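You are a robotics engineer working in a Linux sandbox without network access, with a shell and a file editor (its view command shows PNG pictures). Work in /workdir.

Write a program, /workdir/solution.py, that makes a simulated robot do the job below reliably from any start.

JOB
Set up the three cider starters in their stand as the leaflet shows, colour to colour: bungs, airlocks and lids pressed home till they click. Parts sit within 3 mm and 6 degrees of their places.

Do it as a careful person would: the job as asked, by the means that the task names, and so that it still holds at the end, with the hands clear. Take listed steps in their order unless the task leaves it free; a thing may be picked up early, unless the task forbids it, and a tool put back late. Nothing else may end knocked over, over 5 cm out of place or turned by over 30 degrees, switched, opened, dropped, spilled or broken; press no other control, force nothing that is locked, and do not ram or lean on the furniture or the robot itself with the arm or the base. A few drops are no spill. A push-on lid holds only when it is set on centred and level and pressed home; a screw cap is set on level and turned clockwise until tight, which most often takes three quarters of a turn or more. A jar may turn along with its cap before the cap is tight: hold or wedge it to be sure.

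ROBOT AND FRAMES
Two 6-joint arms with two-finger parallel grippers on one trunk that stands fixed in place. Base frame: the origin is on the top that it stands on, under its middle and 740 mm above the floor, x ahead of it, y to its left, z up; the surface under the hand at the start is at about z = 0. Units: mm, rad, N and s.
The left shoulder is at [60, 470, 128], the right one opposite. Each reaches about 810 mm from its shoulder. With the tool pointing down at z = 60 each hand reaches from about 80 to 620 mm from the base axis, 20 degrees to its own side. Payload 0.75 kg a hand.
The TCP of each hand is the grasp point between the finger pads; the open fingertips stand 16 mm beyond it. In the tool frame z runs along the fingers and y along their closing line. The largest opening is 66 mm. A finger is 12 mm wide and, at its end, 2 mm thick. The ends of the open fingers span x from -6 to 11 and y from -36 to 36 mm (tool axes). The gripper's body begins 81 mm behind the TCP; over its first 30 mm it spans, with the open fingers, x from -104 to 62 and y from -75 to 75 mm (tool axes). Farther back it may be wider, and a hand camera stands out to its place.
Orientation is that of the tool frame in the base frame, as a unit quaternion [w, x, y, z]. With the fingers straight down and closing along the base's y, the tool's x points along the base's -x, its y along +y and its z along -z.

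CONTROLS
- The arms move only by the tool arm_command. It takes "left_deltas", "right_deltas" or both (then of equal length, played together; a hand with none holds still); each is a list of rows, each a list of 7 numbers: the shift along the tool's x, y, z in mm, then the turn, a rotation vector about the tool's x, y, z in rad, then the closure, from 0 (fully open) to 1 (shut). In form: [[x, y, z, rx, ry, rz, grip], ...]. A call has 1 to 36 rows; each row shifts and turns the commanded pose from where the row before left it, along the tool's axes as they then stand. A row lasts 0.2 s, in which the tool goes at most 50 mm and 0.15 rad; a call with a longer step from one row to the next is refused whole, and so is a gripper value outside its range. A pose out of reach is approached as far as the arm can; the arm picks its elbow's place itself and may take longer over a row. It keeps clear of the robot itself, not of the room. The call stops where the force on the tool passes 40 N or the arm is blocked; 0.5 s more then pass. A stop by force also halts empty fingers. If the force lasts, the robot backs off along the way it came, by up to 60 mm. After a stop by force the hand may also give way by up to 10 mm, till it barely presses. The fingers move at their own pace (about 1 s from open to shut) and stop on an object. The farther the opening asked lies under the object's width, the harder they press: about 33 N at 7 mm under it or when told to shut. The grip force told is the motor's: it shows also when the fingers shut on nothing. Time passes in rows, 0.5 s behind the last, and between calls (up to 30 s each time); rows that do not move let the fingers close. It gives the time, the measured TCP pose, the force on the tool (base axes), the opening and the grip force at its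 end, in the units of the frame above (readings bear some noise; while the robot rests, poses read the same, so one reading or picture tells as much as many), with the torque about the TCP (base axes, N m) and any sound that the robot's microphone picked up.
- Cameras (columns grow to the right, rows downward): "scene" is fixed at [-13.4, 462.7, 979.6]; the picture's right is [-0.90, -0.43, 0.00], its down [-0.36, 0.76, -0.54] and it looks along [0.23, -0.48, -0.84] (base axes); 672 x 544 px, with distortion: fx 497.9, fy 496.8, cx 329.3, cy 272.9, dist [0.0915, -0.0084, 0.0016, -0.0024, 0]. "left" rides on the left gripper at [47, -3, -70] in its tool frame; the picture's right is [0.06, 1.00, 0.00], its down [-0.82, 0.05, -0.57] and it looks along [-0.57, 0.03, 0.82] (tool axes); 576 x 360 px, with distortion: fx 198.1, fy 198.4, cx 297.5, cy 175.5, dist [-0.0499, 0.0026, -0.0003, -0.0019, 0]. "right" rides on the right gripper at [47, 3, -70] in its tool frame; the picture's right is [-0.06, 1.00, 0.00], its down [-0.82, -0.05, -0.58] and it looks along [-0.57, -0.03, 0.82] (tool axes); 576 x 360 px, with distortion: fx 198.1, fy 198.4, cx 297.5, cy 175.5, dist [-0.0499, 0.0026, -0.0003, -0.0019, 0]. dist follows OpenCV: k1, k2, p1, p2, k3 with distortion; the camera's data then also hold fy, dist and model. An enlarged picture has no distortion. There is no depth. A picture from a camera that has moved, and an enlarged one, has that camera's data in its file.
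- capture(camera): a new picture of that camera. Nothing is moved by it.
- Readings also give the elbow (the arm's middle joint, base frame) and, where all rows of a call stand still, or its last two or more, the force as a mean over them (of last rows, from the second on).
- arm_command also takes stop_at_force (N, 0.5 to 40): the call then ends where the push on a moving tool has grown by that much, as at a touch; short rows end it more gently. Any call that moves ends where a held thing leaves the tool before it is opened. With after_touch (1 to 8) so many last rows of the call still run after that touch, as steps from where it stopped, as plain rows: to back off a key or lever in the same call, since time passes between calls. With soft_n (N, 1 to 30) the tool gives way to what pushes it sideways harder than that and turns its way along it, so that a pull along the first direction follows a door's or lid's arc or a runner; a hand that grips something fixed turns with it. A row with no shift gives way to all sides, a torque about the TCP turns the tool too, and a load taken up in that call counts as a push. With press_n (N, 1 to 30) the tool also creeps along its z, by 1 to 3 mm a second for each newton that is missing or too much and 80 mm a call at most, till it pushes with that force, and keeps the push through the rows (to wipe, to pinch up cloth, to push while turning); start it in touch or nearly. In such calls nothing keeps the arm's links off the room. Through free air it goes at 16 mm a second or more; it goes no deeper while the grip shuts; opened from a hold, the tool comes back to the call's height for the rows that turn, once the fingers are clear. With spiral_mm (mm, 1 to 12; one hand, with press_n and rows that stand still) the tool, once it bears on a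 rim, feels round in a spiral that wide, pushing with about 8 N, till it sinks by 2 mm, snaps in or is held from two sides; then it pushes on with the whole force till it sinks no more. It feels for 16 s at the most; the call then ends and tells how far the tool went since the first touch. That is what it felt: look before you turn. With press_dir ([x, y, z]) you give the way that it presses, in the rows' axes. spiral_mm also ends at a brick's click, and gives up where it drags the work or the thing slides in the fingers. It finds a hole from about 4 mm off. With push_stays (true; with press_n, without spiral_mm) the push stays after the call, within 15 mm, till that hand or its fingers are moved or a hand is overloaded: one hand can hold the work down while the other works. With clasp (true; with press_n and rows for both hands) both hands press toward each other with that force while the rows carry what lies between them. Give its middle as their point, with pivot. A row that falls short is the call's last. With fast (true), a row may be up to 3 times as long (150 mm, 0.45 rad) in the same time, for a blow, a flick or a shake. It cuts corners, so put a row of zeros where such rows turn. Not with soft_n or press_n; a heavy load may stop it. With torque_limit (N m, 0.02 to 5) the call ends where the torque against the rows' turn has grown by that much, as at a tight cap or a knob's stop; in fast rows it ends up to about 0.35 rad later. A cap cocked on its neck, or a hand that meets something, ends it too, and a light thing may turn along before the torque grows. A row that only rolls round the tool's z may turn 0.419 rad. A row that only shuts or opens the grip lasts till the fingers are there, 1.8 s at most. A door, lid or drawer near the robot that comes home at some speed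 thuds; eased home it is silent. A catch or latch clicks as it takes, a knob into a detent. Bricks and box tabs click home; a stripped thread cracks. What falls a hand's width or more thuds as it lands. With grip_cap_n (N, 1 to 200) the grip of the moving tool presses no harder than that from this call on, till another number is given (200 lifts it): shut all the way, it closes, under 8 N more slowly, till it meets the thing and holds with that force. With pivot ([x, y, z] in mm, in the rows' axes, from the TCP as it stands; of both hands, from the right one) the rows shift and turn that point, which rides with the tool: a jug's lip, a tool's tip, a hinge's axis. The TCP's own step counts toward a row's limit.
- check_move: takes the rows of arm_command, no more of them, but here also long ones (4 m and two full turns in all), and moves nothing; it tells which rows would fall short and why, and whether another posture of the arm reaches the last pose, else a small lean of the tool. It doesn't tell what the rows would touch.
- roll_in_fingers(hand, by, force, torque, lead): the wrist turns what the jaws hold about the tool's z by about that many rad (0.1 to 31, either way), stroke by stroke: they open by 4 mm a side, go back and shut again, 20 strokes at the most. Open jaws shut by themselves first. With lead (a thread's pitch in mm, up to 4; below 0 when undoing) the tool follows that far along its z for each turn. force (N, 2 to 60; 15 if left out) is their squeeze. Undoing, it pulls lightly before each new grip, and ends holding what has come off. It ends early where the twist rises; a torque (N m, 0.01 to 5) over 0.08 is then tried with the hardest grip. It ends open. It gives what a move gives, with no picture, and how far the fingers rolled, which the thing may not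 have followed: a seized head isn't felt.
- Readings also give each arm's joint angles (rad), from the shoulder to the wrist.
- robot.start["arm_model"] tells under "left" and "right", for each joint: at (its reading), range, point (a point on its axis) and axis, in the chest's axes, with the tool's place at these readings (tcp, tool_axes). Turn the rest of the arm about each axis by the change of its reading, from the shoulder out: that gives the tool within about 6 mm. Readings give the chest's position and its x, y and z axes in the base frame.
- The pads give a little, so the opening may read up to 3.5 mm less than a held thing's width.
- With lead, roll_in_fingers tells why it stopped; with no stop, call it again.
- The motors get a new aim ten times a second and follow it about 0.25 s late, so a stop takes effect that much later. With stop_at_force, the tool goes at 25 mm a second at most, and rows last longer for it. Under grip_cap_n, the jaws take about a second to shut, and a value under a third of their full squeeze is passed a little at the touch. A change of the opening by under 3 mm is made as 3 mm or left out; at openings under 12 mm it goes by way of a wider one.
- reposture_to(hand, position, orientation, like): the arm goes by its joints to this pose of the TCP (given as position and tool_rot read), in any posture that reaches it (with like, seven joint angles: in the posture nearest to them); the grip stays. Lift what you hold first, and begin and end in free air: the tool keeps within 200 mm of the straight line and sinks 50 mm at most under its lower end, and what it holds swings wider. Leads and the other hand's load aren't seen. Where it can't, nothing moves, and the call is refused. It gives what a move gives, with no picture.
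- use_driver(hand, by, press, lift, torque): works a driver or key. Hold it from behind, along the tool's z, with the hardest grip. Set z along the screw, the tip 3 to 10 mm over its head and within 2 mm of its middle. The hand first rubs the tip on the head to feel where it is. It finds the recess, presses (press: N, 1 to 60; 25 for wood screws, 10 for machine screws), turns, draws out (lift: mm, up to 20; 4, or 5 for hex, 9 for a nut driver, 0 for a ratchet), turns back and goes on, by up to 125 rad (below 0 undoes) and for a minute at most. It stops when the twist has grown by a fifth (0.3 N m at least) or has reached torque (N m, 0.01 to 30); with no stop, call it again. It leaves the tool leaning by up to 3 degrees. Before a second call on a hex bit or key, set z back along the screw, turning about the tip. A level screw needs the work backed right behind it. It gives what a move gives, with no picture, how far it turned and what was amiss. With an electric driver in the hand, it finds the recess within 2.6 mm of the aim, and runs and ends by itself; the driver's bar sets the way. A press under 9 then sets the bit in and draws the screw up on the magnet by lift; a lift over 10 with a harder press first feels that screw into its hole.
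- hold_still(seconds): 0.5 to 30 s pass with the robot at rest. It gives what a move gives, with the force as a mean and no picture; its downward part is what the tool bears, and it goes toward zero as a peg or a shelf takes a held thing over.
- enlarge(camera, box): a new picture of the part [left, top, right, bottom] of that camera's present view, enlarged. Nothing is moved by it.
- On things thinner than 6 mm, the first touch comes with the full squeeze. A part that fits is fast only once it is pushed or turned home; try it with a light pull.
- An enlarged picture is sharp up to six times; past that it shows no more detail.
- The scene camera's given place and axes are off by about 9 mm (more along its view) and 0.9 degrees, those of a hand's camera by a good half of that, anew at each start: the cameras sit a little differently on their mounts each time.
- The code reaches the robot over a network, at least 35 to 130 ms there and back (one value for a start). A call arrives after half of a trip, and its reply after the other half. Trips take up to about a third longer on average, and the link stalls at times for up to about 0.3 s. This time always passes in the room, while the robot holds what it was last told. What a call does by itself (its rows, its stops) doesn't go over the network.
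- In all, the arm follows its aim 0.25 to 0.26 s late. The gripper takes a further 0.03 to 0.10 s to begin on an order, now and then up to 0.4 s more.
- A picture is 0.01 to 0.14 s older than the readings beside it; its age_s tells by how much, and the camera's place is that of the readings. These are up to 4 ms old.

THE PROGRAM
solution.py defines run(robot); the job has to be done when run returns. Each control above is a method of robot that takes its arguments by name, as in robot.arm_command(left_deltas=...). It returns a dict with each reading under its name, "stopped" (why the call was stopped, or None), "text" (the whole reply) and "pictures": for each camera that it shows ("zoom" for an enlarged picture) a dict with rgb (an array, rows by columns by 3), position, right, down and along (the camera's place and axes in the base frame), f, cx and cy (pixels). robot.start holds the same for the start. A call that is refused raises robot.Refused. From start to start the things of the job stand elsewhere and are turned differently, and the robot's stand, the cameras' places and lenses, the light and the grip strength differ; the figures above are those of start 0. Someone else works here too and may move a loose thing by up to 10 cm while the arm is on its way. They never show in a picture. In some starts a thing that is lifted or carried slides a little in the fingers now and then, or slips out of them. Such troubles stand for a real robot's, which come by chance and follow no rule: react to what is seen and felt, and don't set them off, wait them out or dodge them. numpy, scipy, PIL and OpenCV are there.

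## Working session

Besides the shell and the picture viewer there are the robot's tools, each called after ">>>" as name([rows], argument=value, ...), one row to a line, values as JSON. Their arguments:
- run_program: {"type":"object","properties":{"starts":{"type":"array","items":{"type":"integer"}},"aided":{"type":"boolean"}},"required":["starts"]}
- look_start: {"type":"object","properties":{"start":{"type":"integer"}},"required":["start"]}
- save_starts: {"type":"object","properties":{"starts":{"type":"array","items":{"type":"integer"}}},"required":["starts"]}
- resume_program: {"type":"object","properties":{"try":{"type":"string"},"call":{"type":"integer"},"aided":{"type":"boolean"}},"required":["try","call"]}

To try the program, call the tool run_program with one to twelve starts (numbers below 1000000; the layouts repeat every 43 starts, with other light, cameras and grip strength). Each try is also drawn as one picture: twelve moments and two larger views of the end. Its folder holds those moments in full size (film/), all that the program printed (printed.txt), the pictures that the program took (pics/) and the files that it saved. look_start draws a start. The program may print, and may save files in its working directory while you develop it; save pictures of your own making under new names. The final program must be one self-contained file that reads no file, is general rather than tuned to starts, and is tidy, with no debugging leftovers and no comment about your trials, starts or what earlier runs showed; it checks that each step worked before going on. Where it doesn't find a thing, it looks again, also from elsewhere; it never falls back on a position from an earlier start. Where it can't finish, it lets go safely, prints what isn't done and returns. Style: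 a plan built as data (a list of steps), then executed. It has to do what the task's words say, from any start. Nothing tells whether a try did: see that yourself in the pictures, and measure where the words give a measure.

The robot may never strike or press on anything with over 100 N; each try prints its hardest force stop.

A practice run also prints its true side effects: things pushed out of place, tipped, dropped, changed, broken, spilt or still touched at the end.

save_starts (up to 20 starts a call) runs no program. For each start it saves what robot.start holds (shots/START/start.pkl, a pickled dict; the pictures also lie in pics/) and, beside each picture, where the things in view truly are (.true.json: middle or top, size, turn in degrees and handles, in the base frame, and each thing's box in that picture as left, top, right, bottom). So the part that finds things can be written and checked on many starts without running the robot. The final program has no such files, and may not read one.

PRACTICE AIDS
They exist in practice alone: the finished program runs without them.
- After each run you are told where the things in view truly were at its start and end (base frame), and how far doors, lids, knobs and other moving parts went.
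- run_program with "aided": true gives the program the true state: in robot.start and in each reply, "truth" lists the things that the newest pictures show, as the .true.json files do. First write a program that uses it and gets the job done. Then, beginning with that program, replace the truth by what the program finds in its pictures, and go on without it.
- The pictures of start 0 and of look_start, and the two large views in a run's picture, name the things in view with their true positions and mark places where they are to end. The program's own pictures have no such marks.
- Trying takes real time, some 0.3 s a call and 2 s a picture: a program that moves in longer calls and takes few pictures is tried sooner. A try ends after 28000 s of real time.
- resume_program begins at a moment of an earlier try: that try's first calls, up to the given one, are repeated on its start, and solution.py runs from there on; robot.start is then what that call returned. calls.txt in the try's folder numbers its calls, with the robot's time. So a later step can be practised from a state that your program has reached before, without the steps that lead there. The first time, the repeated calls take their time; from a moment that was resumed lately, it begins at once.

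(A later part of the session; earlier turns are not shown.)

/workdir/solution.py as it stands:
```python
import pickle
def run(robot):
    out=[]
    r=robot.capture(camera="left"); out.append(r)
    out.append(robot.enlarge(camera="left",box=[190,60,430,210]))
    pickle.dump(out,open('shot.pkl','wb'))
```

```bash
cd /workdir; ls; cat build.sh; wc -l src/*.py
```

```text
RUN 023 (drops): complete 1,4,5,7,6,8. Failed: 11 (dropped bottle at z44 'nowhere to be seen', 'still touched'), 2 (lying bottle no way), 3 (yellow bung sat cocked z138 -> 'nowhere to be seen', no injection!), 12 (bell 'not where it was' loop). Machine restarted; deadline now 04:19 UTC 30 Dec
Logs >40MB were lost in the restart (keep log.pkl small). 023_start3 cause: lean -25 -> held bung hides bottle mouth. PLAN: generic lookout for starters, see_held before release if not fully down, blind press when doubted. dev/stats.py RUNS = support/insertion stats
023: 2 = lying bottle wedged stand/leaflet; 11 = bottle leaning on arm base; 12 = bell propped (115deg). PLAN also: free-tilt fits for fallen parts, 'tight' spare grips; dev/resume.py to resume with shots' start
build.sh
cache
dev
old
pics
runs
shots
solution.py
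src
start0
#!/bin/bash
# ./build.sh -> final; ./build.sh dev/x.py -> with dev recorder and x.py
cd /workdir; if [ $# -gt 0 ]; then cat src/*.py dev/rec.py "$@" > solution.py; else cat src/*.py > solution.py; fi
python3 -m py_compile solution.py && rm -rf __pycache__
   139 src/10_base.py
   503 src/20_vision.py
    65 src/30_kin.py
   232 src/40_arm.py
    74 src/50_calib.py
    66 src/60_room.py
   350 src/70_world.py
   262 src/80_plan.py
   405 src/90_job.py
  2096 total
```

```bash
cd /workdir; cat src/90_job.py
```

```text
# --------------------------------------------------------------------- job

class Job:
    """The skills that carry out the steps."""

    # How well a pose is known before a look (shift, turn).
    ON_TABLE = np.r_[4, 4, 0.5, 0.005, 0.005, 0.1]
    PROPPED = np.r_[8, 8, 12, 0.3, 0.3, 0.3]
    IN_SOCKET = np.r_[3, 3, 0.6, 0.002, 0.002, 0.002]
    IN_HAND = np.r_[1, 0.7, 1, 0.015, 0.03, 0.015]
    SLID = np.r_[4, 1, 4, 0.03, 0.15, 0.03]
    # Where a part that does not go in is tried next, from its place.
    PECKS = [0 * X, 0 * X] + [heading(k * 2 * np.pi / 3) for k in range(3)]
    # The size at which parts show between the fingers.
    HELD_SCALES = {"bottle": 1, "bung": [1, 0.945, 1], "airlock": 0.99, "bell": 0.99, "lid": 0.99}
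    TRIES = 6
    PRESS_TRIES = 3

    def __init__(self, robot):
        self.world = World(robot)
        self.heading_for = None, None

    # Moving about

    def travel(self, arm, goal):
        self.heading_for = arm, goal
        self.park(self.world.other(arm))
        arm.follow(route(self.world, arm, goal), 0.6 if arm.held else 1.0)
        arm.wait()

    def park(self, arm):
        goal = self.world.station(arm, *World.PARK)
        if abs(arm.q - goal).max() > 0.1:
            arm.follow(route(self.world, arm, goal))

    def let_go(self, arm, opening):
        """Opens the fingers and lifts them clear.  Fingers that open against something are first drawn out of it."""
        arm.relax()
        arm.set_opening(opening)
        for _ in range(2):
            if arm.opening < opening - 2.5:
                arm.set_opening(arm.opening - 3, 10)
                arm.go([nudge(arm.pose, 8 * Z)])
                arm.set_opening(opening)
        arm.held = None
        arm.rise()

    # Looking

    def see_table(self, arm):
        """Checks that the small parts around the hand are where they were."""
        moved = self.world.notice_moves(self.hide_tall(arm, arm.look()))
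        if moved:
            raise Trouble("the %s has been moved" % moved[0])

    def hide_tall(self, arm, view, but=None):
        """Masks the held part in a view, and all starters but one."""
        for thing in self.world.parts:
            if thing.starter not in (None, but) or thing is arm.held:
                view.block(bodies(thing.kind), thing.pose if thing.starter else arm.pose @ arm.in_hand)
        return view

    @contextmanager
    def past_load(self, arm, points, enough, stride, starter=None):
        """Meanwhile holds the hand a little aside, if its load hides too many of the points."""
        here, aside = arm.q, None
        if arm.held:
            aside = lookout(self.world, arm, self.hide_tall(arm, arm.look(), starter), points, enough, stride)
        if aside is not None:
            self.travel(arm, aside)
        yield
        if aside is not None:
            self.travel(arm, here)

    def fit_part(self, view, thing, guess, reach):
        """Fits a loose part.  One that fell may also lean on something, or lie on top of it."""
        edges = close_up(thing.kind, guess)
        start = best_shift([view], edges, thing.colour, guess, shifts_within(reach, 1), 3)
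        fit = level = fit_shape([view], edges, thing.colour, guess, self.ON_TABLE, (8, 5, 3, 2), start)
        for turn in (0, -0.3, 0.3, -0.6, 0.6) if thing.fell and level.support < 0.85 else ():
            guess = propped(thing.kind, level.pose, turn, origin(view.pose))
            other = fit_shape([view], edges, thing.colour, guess, self.PROPPED, (12, 8, 5, 3, 2))
            if other.support > max(fit.support, level.support + 0.15) and -4 < underside(thing.kind, other.pose) < 36:
                fit = other
        return fit

    def see_part(self, arm, thing, reach):
        """Measures a loose part that should lie within reach of its known place."""
        view = arm.zoom(place(thing.pose, surface(thing.kind)))
        fit = self.fit_part(view, thing, thing.pose, reach)
        if thing.fell and thing.kind in ("bell", "lid"):
            other = self.fit_part(view, thing, thing.pose @ frame(rotation=DOWN), reach)
            if other.support > 0.7 and other.merit > 1.2 * fit.merit:
                thing.pose = other.pose
                raise Trouble("the %s is the other way round" % thing)
        if fit.support < (0.5 if thing.kind == "bottle" else 0.65) or fit.in_sight < 0.4:
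            thing.lost = True
            raise Trouble("the %s is not where it was" % thing)
        thing.pose = fit.pose

    def see_held(self, arm):
        """Measures how the part sits in the hand.  Gives how far it has slid, in mm."""
        thing, before = arm.held, arm.in_hand
        edges = [edge.moved(scale=self.HELD_SCALES[thing.kind]) for edge in close_up(thing.kind, thing.pose)]
        sure = 0.6 if thing.kind == "bottle" else 0.8
        view = arm.zoom(place(arm.pose @ before, surface(thing.kind)))
        view.pose = arm.camera_in_hand()
        start = best_shift([view], edges, thing.colour, before, grid(span(-3, 3, 0.5), span(-2, 2, 0.5), [0]), 3)
        fit = fit_shape([view], edges, thing.colour, before, self.IN_HAND, (8, 5, 3, 2), start)
        needed = max(fit.support + 0.1, sure - 0.02)
        for turn in span(-0.9, 0.9, 0.15) if fit.support < sure else ():
            guess = nudge(before, turn=turn * Y)
            guess = best_shift([view], edges, thing.colour, guess, grid(span(-14, 14, 1), [0], span(-14, 14, 2)), 3)
            other = fit_shape([view], edges, thing.colour, guess, self.SLID, (8, 5, 3, 2))
            if other.support > max(fit.support, needed) and other.in_sight > 0.4:
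                fit = other
        if fit.support > sure - 0.15:
            arm.hold(thing, fit.pose)
        return max(norm(origin(arm.in_hand) - origin(before)), 40 * norm(axis(arm.in_hand) - axis(before)))

    def see_stand(self, arm):
        world, edges = self.world, CLOSE_UPS["stand"]
        contour = np.vstack([points for _, points, *_ in arm.wide.contour(edges, None, world.stand.pose)])
        with self.past_load(arm, place(world.stand.pose, contour), 0.14, 30):
            view = self.hide_tall(arm, arm.look())
        start = best_shift([view], edges, None, world.stand.pose, shifts_within(6, 1))
        fit = fit_shape([view], edges, None, world.stand.pose, [4, 4, 0.5, 0.002, 0.002, 0.03], (4, 3, 2), start)
        if fit.in_sight < 0.1:
            raise Trouble("the stand is out of sight")
        if fit.support < 0.4:
            world.stand.lost = True
            raise Trouble("the stand is not where it was")
        world.move_stand(fit.pose)

    def see_starter(self, arm, colour):
        """Measures where a starter's top is, and checks that its topmost part is there."""
        world = self.world
        top = world.starter(colour)[-1]
        foot, edges = frame(world.feet[colour]), STARTERS[top.kind]
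        points = place(foot, np.vstack([edge.points for edge in edges]))
        with self.past_load(arm, place(foot, rings((14, points[:, 2].max()))), 0.25, 12, colour):
            view = arm.zoom(points, lenient=False)
            if arm.held:
                view.block(bodies(arm.held.kind), arm.pose @ arm.in_hand)
        start = best_shift([view], edges, colour, foot, shifts_within(7, 0.7), 3)
        fit = fit_shape([view], edges, colour, frame(origin(foot) * [1, 1, 0]), self.IN_SOCKET, (8, 5, 3, 2), start)
        checks_bell = top.kind in ("bell", "lid") and not top.home
        white = bell_showing(view, fit.pose) if checks_bell else 0
        if fit.in_sight < 0.15 or white is None:
            raise Trouble("the %s is out of sight" % top)
        if fit.support < 0.45 or checks_bell and (white > 0.4) != (top.kind == "bell"):
            if top.doubted and not top.home:
                top.starter, top.clicked, top.lost, top.fell = None, False, True, True
                top.pose = resting(top.kind, top.pose)
            else:
                world.stand.lost = fit.support < 0.45
            top.doubted = not top.doubted
            raise Trouble("the %s does not sit as it should" % top)
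        top.doubted = False
        world.move_starter(colour, origin(fit.pose))

    def spot_part(self, arm, view, thing):
        """Looks closely at whatever in a view could be a lost part, resting in any way."""
        for pixel in self.world.suspects(view, thing):
            guesses = likely_rests(view, thing.kind, thing.colour, pixel)
            close = arm.zoom(np.vstack([place(guess, surface(thing.kind)) for guess in guesses]))
            fit = max((self.fit_part(close, thing, guess, 3) for guess in guesses), key=lambda fit: fit.merit)
            sure = fit.support > 0.8
            if thing.kind == "bottle":
                band = banded(close, fit.pose, thing.colour)
                alone = sum(t.lost and t.kind == "bottle" for t in self.world.parts) == 1
                sure = fit.support > 0.55 and (alone if band is None else band)
            if sure and fit.in_sight > 0.6 and not self.world.taken(thing.kind, fit.pose):
                thing.found(fit.pose)
                thing.fell |= thing.askew()
                return

    def search(self, thing):
        """Looks for a lost thing from one place after another."""
        world, views = self.world, []
        for arm, q in world.lookouts(thing):
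            with suppress(Trouble):
                self.travel(arm, q)
                views.append(arm.look())
                if thing in world.fixtures:
                    world.find_fixture(views, thing)
                else:
                    self.spot_part(arm, views[-1], thing)
            if not thing.lost:
                return
        thing.fell = True
        raise Trouble("the %s is nowhere to be seen" % thing)

    # Handling

    def pick(self, thing, colour, direct):
        way = plan_pick(self.world, thing, self.world.goal(thing.kind, colour), direct)
        arm = way.arm
        arm.grip = way.grip
        arm.set_opening(way.grip.opening)
        self.travel(arm, way.above)
        self.see_table(arm)
        self.see_part(arm, thing, 8)
        arm.descend(thing.pose @ way.hand, (28,))
        arm.wait()
        self.see_part(arm, thing, 3)
        arm.descend(thing.pose @ way.hand, (10, 0))
        arm.set_opening(0, way.grip.squeeze)
        arm.wait()
        if not arm.grips():
            raise Trouble("the fingers missed the %s" % thing)
        planned = inverse(way.hand)
        arm.hold(thing, nudge(planned, gap(planned, inverse(arm.pose) @ thing.pose)[:3] * [1, 0, 1]))
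        arm.rise()
        self.see_held(arm)

    def put(self, arm, colour, direct):
        """Takes the held part into its starter, or to the table on its way there (no colour: just sets it down)."""
        thing, goal = arm.held, self.world.goal(arm.held.kind, colour) if colour else None
        way = plan_put(self.world, arm, goal, direct)
        self.travel(arm, way.above)
        if way.pose is goal:
            arm.look()
        else:
            self.see_table(arm)
        if self.see_held(arm) > 4:
            raise Trouble("the %s slid in the fingers" % thing)
        if way.pose is goal:
            self.insert(arm, colour)
        else:
            arm.descend(arm.aim(way.pose), (25, 12, 6))
            arm.lower(arm.aim(way.pose), -4, 1.0)
            thing.found(resting(thing.kind, arm.pose @ arm.in_hand))
            self.let_go(arm, arm.grip.opening)

    def insert(self, arm, colour):
        world, thing, fitting = self.world, arm.held, FITTINGS[arm.held.kind]
        leaning = abs(arm.grip.lean) > 32
        sight = fitting.entry + 7 if leaning else fitting.let_go + HOVER
        for again, peck in enumerate(self.PECKS):
            if leaning or again:
                arm.descend(arm.aim(world.seat(thing.kind, colour)), (sight + 10, sight))
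                arm.wait()
            if again:
                self.see_held(arm)
            if thing.kind == "bottle":
                self.see_stand(arm)
            else:
                self.see_starter(arm, colour)
            hand = nudge(arm.aim(world.seat(thing.kind, colour)), peck)
            arm.descend(hand, [fitting.entry + h for h in (20, 9, 3) if fitting.entry + h < sight - 3])
            arm.lower(hand, fitting.let_go, fitting.ease)
            self.see_held(arm)
            pose = inverse(world.seat(thing.kind, colour)) @ arm.pose @ arm.in_hand
            if pose[2, 3] < (fitting.entry + fitting.let_go) / 2 and tilt(pose) < 0.17:
                break
            arm.relax()
        else:
            raise Trouble("the %s does not go in" % thing)
        thing.starter, thing.pose, thing.presses = colour, world.seat(thing.kind, colour), 0
        if fitting.push:
            arm.push_home(hand, fitting.push)
        self.let_go(arm, arm.grip.width + 6 if thing.kind == "bell" else arm.grip.opening)
        if not self.needs_press(thing):
            self.see_starter(arm, colour)
            thing.home = True

    def needs_press(self, thing):
        thing.clicked |= any(arm.clicked for arm in self.world.arms)
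        return thing.kind in PRESSES and not thing.clicked and thing.presses < self.PRESS_TRIES

    def finish(self, thing):
        """Checks a part that sits in its starter, and presses it home if it needs that."""
        way = plan_press(self.world, thing)
        arm = way.arm
        arm.grip = way.grip
        arm.set_opening(way.grip.opening)
        self.travel(arm, way.above)
        if not (thing.doubted and self.needs_press(thing)):
            self.see_starter(arm, thing.starter)
        if self.needs_press(thing):
            hand = thing.pose @ way.hand
            arm.descend(hand, (22, 10, 1 if way.grip.squeeze else 7))
            if way.grip.squeeze:
                arm.set_opening(0, way.grip.squeeze)
            arm.push_home(hand, np.inf)
            thing.presses += 1
            self.let_go(arm, way.grip.opening)
            self.see_starter(arm, thing.starter)
            if self.needs_press(thing):
                raise Trouble("the %s does not click" % thing)
        thing.home = True

    # Getting over mishaps

    def recover(self, arm):
        """Finds out what a hand still holds, and takes it up into the clear."""
        arm.wait()
        if arm.held and (arm.held.starter or not arm.grips()):
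            self.world.drop(arm)
        if not arm.held and arm.closure == 1:
            self.let_go(arm, arm.grip.opening)
        elif self.world.travel_room(arm, arm.q[None])[0] < 15:
            arm.rise()

    def attempt(self, skill, *arguments):
        try:
            skill(*arguments)
        except (Trouble, ValueError, LookupError, TypeError, cv2.error) as trouble:
            print("Trouble:", trouble)
            self.world.mishaps.append(self.heading_for)
            for arm in self.world.arms:
                with suppress(Trouble):
                    self.recover(arm)

    def advance(self, thing, colour, direct):
        """Does the next thing that brings a part nearer to its place, whatever state it is in."""
        world = self.world
        holder = next((arm for arm in world.arms if arm.held), None)
        if holder:
            self.put(holder, None if world.stand.lost else colour, direct and not world.stand.lost)
        elif world.stand.lost or thing.lost:
            self.search(world.stand if world.stand.lost else thing)
        elif thing.starter:
            self.finish(thing)
        else:
            self.pick(thing, colour, direct)

    def work(self, thing, done, colour=None, direct=False):
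        """Works on one thing until it is done or has failed too often, and ends with empty hands."""
        world = self.world
        world.mishaps = []
        for arm in world.arms:
            arm.clicked = False
        for _ in range(5 * self.TRIES):
            if len(world.mishaps) >= self.TRIES or not any(arm.held for arm in world.arms) and done():
                break
            self.attempt(self.advance, thing, colour, direct)
        for arm in world.arms:
            for skill in [self.set_down] * self.TRIES + [self.let_down] * 2:
                if arm.held:
                    self.attempt(skill, arm)

    def set_down(self, arm):
        self.put(arm, None, False)

    def let_down(self, arm):
        """Lowers the held part onto whatever is below it."""
        floor = nudge(arm.pose, -arm.pose[2, 3] * Z)
        for _ in range(4):
            arm.lower(floor, 0, 1.0)
        self.world.drop(arm)
        self.let_go(arm, arm.grip.opening)

    # The steps of the plan; each tells whether the next may follow

    def survey(self):
        """Calibrates the arms and finds everything."""
        world = self.world
        self.attempt(world.first_survey)
        self.work(world.stand, lambda: not world.stand.lost)
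        for thing in world.fixtures + world.parts:
            if thing.lost and not world.stand.lost:
                self.attempt(self.search, thing)
        return not world.stand.lost

    def make_room(self):
        """Moves those small parts to the free table that the starters would hem in."""
        for thing, colour in zip(self.world.parts, COLOURS * len(KINDS)):
            if thing.kind != "bottle" and not thing.lost:
                self.work(thing, lambda: not thing.lost and not hemmed_in(self.world, thing), colour)
        return True

    def part_for(self, kind, colour):
        seat = self.world.seat(kind, colour)
        fitting = [t for t in self.world.parts
                   if t.kind == kind and t.colour in (colour, "white") and t.starter in (colour, None)]
        return min(fitting, key=lambda t: (not t.starter, np.inf if t.lost else apart(t.pose, seat)))

    def fit_all(self, kind):
        """Brings the three parts of a kind home; one that fails is tried again after the others."""
        for colour in plan_order(self.world, kind) * 3:
            thing = self.part_for(kind, colour)
            self.work(thing, lambda: thing.home, colour, True)
        return all(thing.home for thing in self.world.parts if thing.kind == kind)

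    def withdraw(self):
        for arm in self.world.arms * 3:
            self.attempt(self.park, arm)

    def report(self):
        undone = ["%s (%s)" % (t, "no click heard" if t.home else "not fitted") for t in self.world.parts
                  if not t.home or t.kind in PRESSES and not t.clicked]
        print("Not done: " + ", ".join(undone) if undone else "All three starters are set up.")


def run(robot):
    job = Job(robot)
    for step, *details in PLAN:
        if not getattr(job, step)(*details):
            break
    job.withdraw()
    job.report()
```

```bash
cd /workdir; cat src/10_base.py src/80_plan.py
```

```text
"""Sets up the three cider starters in their stand, in the leaflet's order.

The hand cameras find the things by their colour and outline.  The same
sightings calibrate both arms.  Each step of PLAN fetches one part, by way of
the table if one arm cannot do it alone, fits it and checks that it is home.
Units are mm, rad and N, in the base frame unless said otherwise.
"""
from contextlib import contextmanager, suppress
from dataclasses import dataclass, replace
from functools import cache
from itertools import permutations

import cv2
import numpy as np
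from scipy.sparse.csgraph import dijkstra
from scipy.spatial.transform import Rotation

COLOURS = ("yellow", "green", "red")
KINDS = ("bottle", "bung", "airlock", "bell", "lid")
HANDS = ("left", "right")
X, Y, Z = np.eye(3)
DOWN = np.diag([-1.0, 1.0, -1.0])


@dataclass
class Fitting:
    """How a kind of part goes into a starter."""
    height: float      # of its middle above the table, once it is home
    entry: float       # this far above its place it first meets what takes it
    let_go: float      # this far above its place it is let go
    ease: float = 2    # how hard it is pushed on its way in
    push: float = 0    # and how hard, at the most, before it is let go


FITTINGS = {
    "bottle": Fitting(height=69, entry=24, let_go=-3),
    "bung": Fitting(height=131, entry=12, let_go=1),
    "airlock": Fitting(height=157, entry=20, let_go=1, push=14),
    "bell": Fitting(height=165, entry=42, let_go=29, ease=0),
    "lid": Fitting(height=189, entry=6.5, let_go=1),
}
PLAN = [
    ("survey",),
    ("make_room",),
    ("fit_all", "bottle"),
    ("fit_all", "bung"),
    ("fit_all", "airlock"),
    ("fit_all", "bell"),
    ("fit_all", "lid"),
]


class Trouble(Exception):
    """A move or a check did not turn out as planned."""


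# ---------------------------------------------------------------- geometry

def rot(vector):
    vector = np.asarray(vector, float)
    return Rotation.from_rotvec(vector.reshape(-1, 3)).as_matrix().reshape(vector.shape[:-1] + (3, 3))


def rotvec(matrix):
    return Rotation.from_matrix(matrix).as_rotvec()


def norm(v):
    return np.linalg.norm(v, axis=-1)


def unit(v):
    return v / np.maximum(norm(v), 1e-12)[..., None]


def ramp(value, low, high):
    return np.clip((value - low) / (high - low), 0, 1)


def swing(a, b):
    """The shortest turn, as a rotation vector, from direction a to direction b."""
    cross = np.cross(a, b)
    return unit(cross) * np.arctan2(norm(cross), a @ b)


def heading(yaw):
    return np.array([np.cos(yaw), np.sin(yaw), 0.0])


def span(low, high, step=4):
    return np.arange(low, high + 0.1, step)


def grid(*axes):
    return np.stack(np.meshgrid(*axes, indexing="ij"), -1).reshape(-1, len(axes)).astype(float)


def frame(position=(0, 0, 0), rotation=np.eye(3)):
    """Poses as 4 x 4 matrices."""
    position, rotation = np.asarray(position, float), np.asarray(rotation, float)
    pose = np.zeros(np.broadcast_shapes(position.shape[:-1], rotation.shape[:-2]) + (4, 4))
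    pose[..., :3, :3], pose[..., :3, 3], pose[..., 3, 3] = rotation, position, 1
    return pose


def inverse(pose):
    return np.linalg.inv(pose)


def place(pose, points):
    return points @ np.swapaxes(pose[..., :3, :3], -1, -2) + pose[..., None, :3, 3]


def origin(pose):
    return pose[..., :3, 3]


def axis(pose):
    return pose[..., :3, 2]


def tilt(pose):
    return np.arccos(np.clip(pose[..., 2, 2], -1, 1))


def nudge(pose, shift=(0, 0, 0), turn=(0, 0, 0)):
    """The pose shifted, and turned about its own origin, along the outer axes."""
    return frame(origin(pose) + shift, rot(turn) @ pose[..., :3, :3])


def gap(a, b):
    """The shift and the turn that lead from pose a to pose b."""
    return np.r_[origin(b) - origin(a), rotvec(b[:3, :3] @ a[:3, :3].T)]


def hand_pose(yaw, lean=0.0):
    """Fingers down, or leaning towards the heading yaw; the camera is on the near side."""
    return rot(np.multiply.outer(yaw, Z)) @ rot(np.multiply.outer(lean, -Y)) @ DOWN



# ---------------------------------------------------------------- planning

@dataclass
class Grip:
    """How the fingers meet a part."""
    hands: np.ndarray      # the hand's poses in the part's frame, one for each of SPINS
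    lean: float            # degrees between the fingers and the part's axis
    cost: float            # of working at a starter with this lean
    width: float           # of the part between the fingers
    opening: float         # of the fingers as they come and go
    squeeze: float         # with none, the fingertips rest on the part's top
    margin: float = 2.5    # the least room between the hand and other things


def grips(leans, width, opening, squeeze, height, depth, lowest=-np.inf, roll=0):
    """A grip for each lean.  The fingers meet the part at `height` along its axis, `depth` beyond the TCP;
    their tips stay above the height `lowest`."""
    found = []
    for lean, cost in leans.items():
        turn = hand_pose(SPINS, np.radians(lean)) @ rot(roll * Z)
        touch = (2.5 + (0 if squeeze else 5) * np.sign(lean)) * X + depth * Z
        poses = frame(height * Z - turn @ touch, turn)
        tips = place(poses, np.array([[-2.3, 0, 16], [7.7, 0, 16]]))[..., 2].min()
        found.append(Grip(nudge(poses, max(lowest - tips, 0) * Z), lean, cost, width, opening, squeeze))
    return found


SPINS = np.radians(span(0, 345, 15))
UPRIGHT = {12: 0, 0: 0.2, 25: 0.6, -12: 0.8, -25: 2, 38: np.inf}
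STEEP = {12: 0, 0: 0.2, 25: 0.3, -12: 0.8, 38: 1, -25: 1.5, 50: 3, 60: 5}
SIDEWAYS = {55: 0, 65: 0.3, 78: 0.8, 90: 1.5, 30: 0, 12: 0} | dict.fromkeys((105, 120, -60, -75, -90, -105, -120), 20)
TURNING = dict.fromkeys((45, -45, 90, -90, 135, -135, 180), np.inf)
GRIPS = {
    "bottle": grips(UPRIGHT, 34, 52, 200, height=57, depth=3, lowest=41),
    "bung": grips(STEEP, 33, 49, 10, height=7, depth=9, lowest=1),
    "airlock": grips(SIDEWAYS, 33.6, 50, 200, height=2, depth=5, lowest=-12),
    "bell": grips(STEEP, 22, 38, 10, height=13, depth=11, lowest=7),
    "lid": grips(STEEP, 41, 57, 10, height=1, depth=11, lowest=-3.3),
}
# For a part that has fallen over and has to be turned on the table first.
TURNS = {
    "bottle": grips(TURNING | {55: np.inf}, 56, 66, 200, height=0, depth=7),
    "bung": grips(TURNING, 33, 49, 10, height=6, depth=9),
    "airlock": grips(TURNING, 33.6, 50, 200, height=10, depth=5),
    "bell": grips(TURNING, 22, 38, 10, height=0, depth=9),
    "lid": grips(TURNING, 41, 57, 10, height=0, depth=11),
}
# By its ends, for a part that lies close beside something else.
ENDS = {
    "airlock": grips({90: np.inf, -90: np.inf}, 46, 60, 12, height=10, depth=24, roll=np.pi / 2),
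    "bell": grips({90: np.inf, -90: np.inf}, 34, 46, 10, height=0, depth=8, roll=np.pi / 2),
}
PRESSES = {
    "bung": grips(STEEP, 0, 18, 0, height=13, depth=16, lowest=13),
    "airlock": grips(STEEP, 33.6, 50, 200, height=22, depth=5, lowest=-12),
    "lid": grips(STEEP, 0, 20, 0, height=5.5, depth=16, lowest=5.5),
}
HOVER = 55
RELAY_COST = 2.5


@dataclass
class Way:
    """A way to hold a part at a pose: the hand's pose in the part's frame, and the joint readings above it."""
    cost: float
    arm: Arm
    grip: Grip
    pose: np.ndarray
    hand: np.ndarray
    above: np.ndarray

    def plus(self, cost):
        return replace(self, cost=self.cost + cost)


def arm_ways(world, arm, thing, pose, options):
    """For each of these grips, the best way to hold a thing at a pose; its cost is infinite if there is none."""
    opening = max(grip.opening for grip in options)
    poses = pose @ np.array([grip.hands for grip in options])
    lowest = place(poses, finger_balls(opening)[:, :3])[..., 2].min(-1)
    poses = np.repeat(nudge(poses, np.clip(2 - lowest, 0, 5)[..., None] * Z)[:, :, None], 2, 2)
    slant = abs(poses[..., 2, 1])
    q, above = both = np.stack([arm.joints(nudge(poses, z * Z), np.array([False, True])) for z in (0, HOVER)])
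    room, wrist = arm.chain.room(both).min(0), np.nan_to_num(abs(both[..., 4]).min(0))
    good = (room > 0.07) & (wrist > 0.25) & (np.nan_to_num(abs(q - above)).max(-1) < 0.7)
    good &= (slant < 0.45) & (origin(poses)[..., 2] > 150 * poses[..., 2, 2])
    cost = np.full(room.shape, np.inf)
    if good.any():
        clear = world.clearance(arm, np.linspace(q[good], above[good], 3), opening, [thing]).min(0)
        cost[good] = (np.where(clear > options[0].margin, (np.maximum(8 - clear, 0) / 3) ** 2 - clear / 100, np.inf)
                      + (np.maximum(0.35 - room[good], 0) / 0.2) ** 2 + (np.maximum(0.7 - wrist[good], 0) / 0.4) ** 2
                      + (np.maximum(0.95 - above[good][:, 2], 0) / 0.3) ** 2
                      + abs(q[good]) @ [0, 0, 0, 0.3, 0, 0.1] + 0.3 * (q[good][:, 4] < 0)
                      + 4 * ramp(-world.body_room(arm, q[good], opening), -14, 0)
                      + 6 * slant[good] + 0.5 * arm.give(q[good]) + world.misgivings(arm, above[good]))
    best = [(k, *np.unravel_index(np.argmin(row), row.shape)) for k, row in enumerate(cost)]
    return [Way(cost[at], arm, options[at[0]], pose, inverse(pose) @ poses[at], above[at]) for at in best]


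def ways(world, thing, pose, options, arms=None):
    return [way for arm in arms or world.arms for way in arm_ways(world, arm, thing, pose, options)]


def starter_ways(world, thing, pose, options, arms=None):
    return [way.plus(way.grip.cost) for way in ways(world, thing, pose, options, arms)]


def costs(options):
    return np.array([way.cost for way in options])


def cheapest(options, trouble):
    way = min(options, key=lambda way: way.cost, default=None)
    if way is None or way.cost == np.inf:
        raise Trouble(trouble)
    return way


def grips_for(thing):
    return GRIPS[thing.kind] + (TURNS[thing.kind] if thing.askew() else [])


def spare_grips(thing):
    """Sets of grips for a part that lies too close to something else: narrower, by its ends, or just brushing past."""
    narrow = [replace(grip, opening=grip.width + 8) for grip in grips_for(thing)]
    for options in filter(None, (narrow, ENDS.get(thing.kind))):
        yield options
        yield [replace(grip, opening=grip.width + 5, hands=grip.hands @ frame(-3 * Z), margin=-1.5) for grip in options]


def free_poses(world, thing):
    """Poses on the free table that suit one arm or both: in a part's usual rest, and in others if it is askew."""
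    spots = grid(span(-20, 600, 20), span(-600, 600, 20), [10])
    size = 65 if thing.kind == "bottle" and thing.askew() else 35
    room = world.room_for(spots[:, None] + np.multiply.outer([0, 100], Z), np.array([size, 50]), [thing])
    left, right = (((norm((spots - arm.chain.shoulder)[:, :2]) - 370) / 100) ** 2 for arm in world.arms)
    cramped = np.where(room < 12, np.inf, -np.minimum(room, 30) / 15)
    rests = rest_poses(RESTS[thing.kind][:3 if thing.askew() else 1], 6)
    for reach in [left + right] * 6 + [2 * left, 2 * right] * 4:
        k = np.argmin(reach + cramped)
        if cramped[k] < np.inf:
            yield from (nudge(pose, spots[k] * [1, 1, 0]) for pose in rests)
        cramped[norm(spots - spots[k]) < 70] = np.inf


def relays(world, thing, last):
    """Where a part could be put down on its way.  `last` is the cost of each arm and grip at the way's end.

    Gives the poses, the cost of each arm and grip at each pose, and the cost of going on from each."""
    with world.imagine(thing.kind, COLOURS):
        poses = list(free_poses(world, thing))
        table = np.reshape([costs(ways(world, thing, pose, grips_for(thing))) for pose in poses], (-1, len(last)))
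    ends = last
    for _ in range(3):
        onward = RELAY_COST + (table + ends).min(1)
        ends = np.minimum(last, (table + onward[:, None]).min(0, initial=np.inf))
    return poses, table, onward


def plan_pick(world, thing, goal, direct):
    """The best way to pick a part up, so as to take it to its goal directly or by way of the table."""
    picks = ways(world, thing, thing.pose, grips_for(thing))
    if costs(picks).min() == np.inf:
        picks = [way for options in spare_grips(thing) for way in ways(world, thing, thing.pose, options)]
        return cheapest(picks, "no way to get at the %s" % thing)
    last = costs(starter_ways(world, thing, goal, grips_for(thing)))
    rest = last if direct else last + np.inf
    if (costs(picks) + rest).min() > costs(picks).min() + last.min() + RELAY_COST + 1:
        _, table, onward = relays(world, thing, last)
        rest = np.minimum(rest, (table + onward[:, None]).min(0, initial=np.inf))
    return cheapest([way.plus(cost) for way, cost in zip(picks, rest)], "no way to move the %s" % thing)


def plan_put(world, arm, goal, direct):
    """The best way to put the held part down: at its goal, or on the table on its way there (no goal: anywhere)."""
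    thing = arm.held
    held = [replace(arm.grip, hands=frame(rotation=rot(SPINS[:, None] * Z)) @ inverse(arm.in_hand))]
    options = starter_ways(world, thing, goal, held, [arm]) if direct else []
    last = np.zeros(2 * len(grips_for(thing)))
    if goal is not None:
        last = costs(starter_ways(world, thing, goal, grips_for(thing)))
    if costs(options).min(initial=np.inf) > last.min() + RELAY_COST + 1:
        poses, _, onward = relays(world, thing, last)
        with world.imagine(thing.kind, COLOURS):
            for k in np.argsort(onward):
                if onward[k] < costs(options).min(initial=np.inf):
                    options += [way.plus(onward[k]) for way in arm_ways(world, arm, thing, poses[k], held)]
    return cheapest(options, "no way to put the %s down" % thing)


def plan_press(world, thing):
    """The best way to press a part in its starter, or just to look at it there."""
    options = PRESSES.get(thing.kind, GRIPS[thing.kind])
    pose = thing.pose if thing.kind in PRESSES else world.goal(thing.kind, thing.starter)
    return cheapest(starter_ways(world, thing, pose, options), "no way to get at the %s" % thing)


def plan_order(world, kind):
    """The order of the starters in which no part stands in the way of a later one."""

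    @cache
    def cost(colour, before):
        with world.imagine(kind, before):
            return costs(starter_ways(world, None, world.goal(kind, colour), GRIPS[kind])).min(initial=100)

    return min(permutations(COLOURS), key=lambda order: sum(cost(c, frozenset(order[:k])) for k, c in enumerate(order)))


def hemmed_in(world, thing):
    """Whether a part will be hard to get at once the starters have grown."""
    now = costs(ways(world, thing, thing.pose, grips_for(thing))).min(initial=100)
    with world.imagine(thing.kind, COLOURS):
        return costs(ways(world, thing, thing.pose, grips_for(thing))).min() > now + RELAY_COST


def lookout(world, arm, view, points, enough, stride):
    """Joint readings nearby from which the points are seen past the hand's load; None if this view shows enough."""
    shifts = np.r_[[0 * X], grid(stride * span(-3, 3, 1), stride * span(-3, 3, 1), [20])]
    seen = view.sees(view.project(points - shifts[:, None])).mean(1)
    if seen[0] < enough:
        for shift in shifts[np.argsort(0.06 * norm(shifts) / stride - seen)[:20]]:
            q = arm.joints(nudge(arm.pose, shift), arm.q[4] < 0)
            if arm.chain.room(q) > 0.07 and world.travel_room(arm, q[None])[0] > 18:
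                return q


def route(world, arm, goal):
    """Joint waypoints to a goal that keep clear of everything, and keep a bottle upright."""
    ends = np.array([arm.q, goal])
    lifted = [arm.joints(nudge(arm.true_pose(q), z * Z), q[4] < 0) for q in ends for z in (30, 70, 120, 180)]
    mixed = np.linspace(*ends, 100) + world.random.normal(size=(100, 6)) * [0.25, 0.3, 0.3, 0.1, 0.3, 0.3]
    spots = np.linspace(*origin(arm.true_pose(ends)), 240)
    spots += world.random.uniform([-120, -120, 0], [80, 120, 150], (240, 3))
    yaws = rot(world.random.uniform(-np.pi, np.pi, (240, 1)) * Z)
    level = arm.joints(frame(spots, yaws @ arm.pose[:3, :3]), arm.q[4] < 0)
    nodes = np.vstack([ends, lifted, world.station(arm, *world.PARK), mixed, level])
    nodes = nodes[(arm.chain.room(nodes) > 0.05) | (np.arange(len(nodes)) < 2)]
    room = world.travel_room(arm, nodes)
    nodes, room = (v[(room > 15) | (np.arange(len(room)) < 2)] for v in (nodes, room))
    lengths = norm((nodes[:, None] - nodes) * [2, 2, 2, 0.7, 1, 0.4]) + 0.3
    checked = set()
    for _ in range(600 if room[1] > 0 else 0):
        _, previous = dijkstra(lengths, indices=0, return_predecessors=True)
        if previous[1] < 0:
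            break
        way = [1]
        while way[0]:
            way.insert(0, previous[way[0]])
        for a, b in zip(way, way[1:]):
            if (a, b) not in checked:
                path = np.linspace(nodes[a], nodes[b], int(lengths[a, b] * 14) + 3)
                run = np.r_[0, np.cumsum(norm(np.diff(origin(arm.chain.pose(path)), axis=0)))]
                needed = np.minimum(np.minimum(room[a] + 0.1 * run, room[b] + 0.1 * (run[-1] - run)), 22) - 2
                if (world.travel_room(arm, path) < needed).any():
                    lengths[a, b] = lengths[b, a] = np.inf
                    break
                checked.add((a, b))
        else:
            return nodes[way[1:]]
    raise Trouble("no clear way for the %s arm" % arm.name)
```

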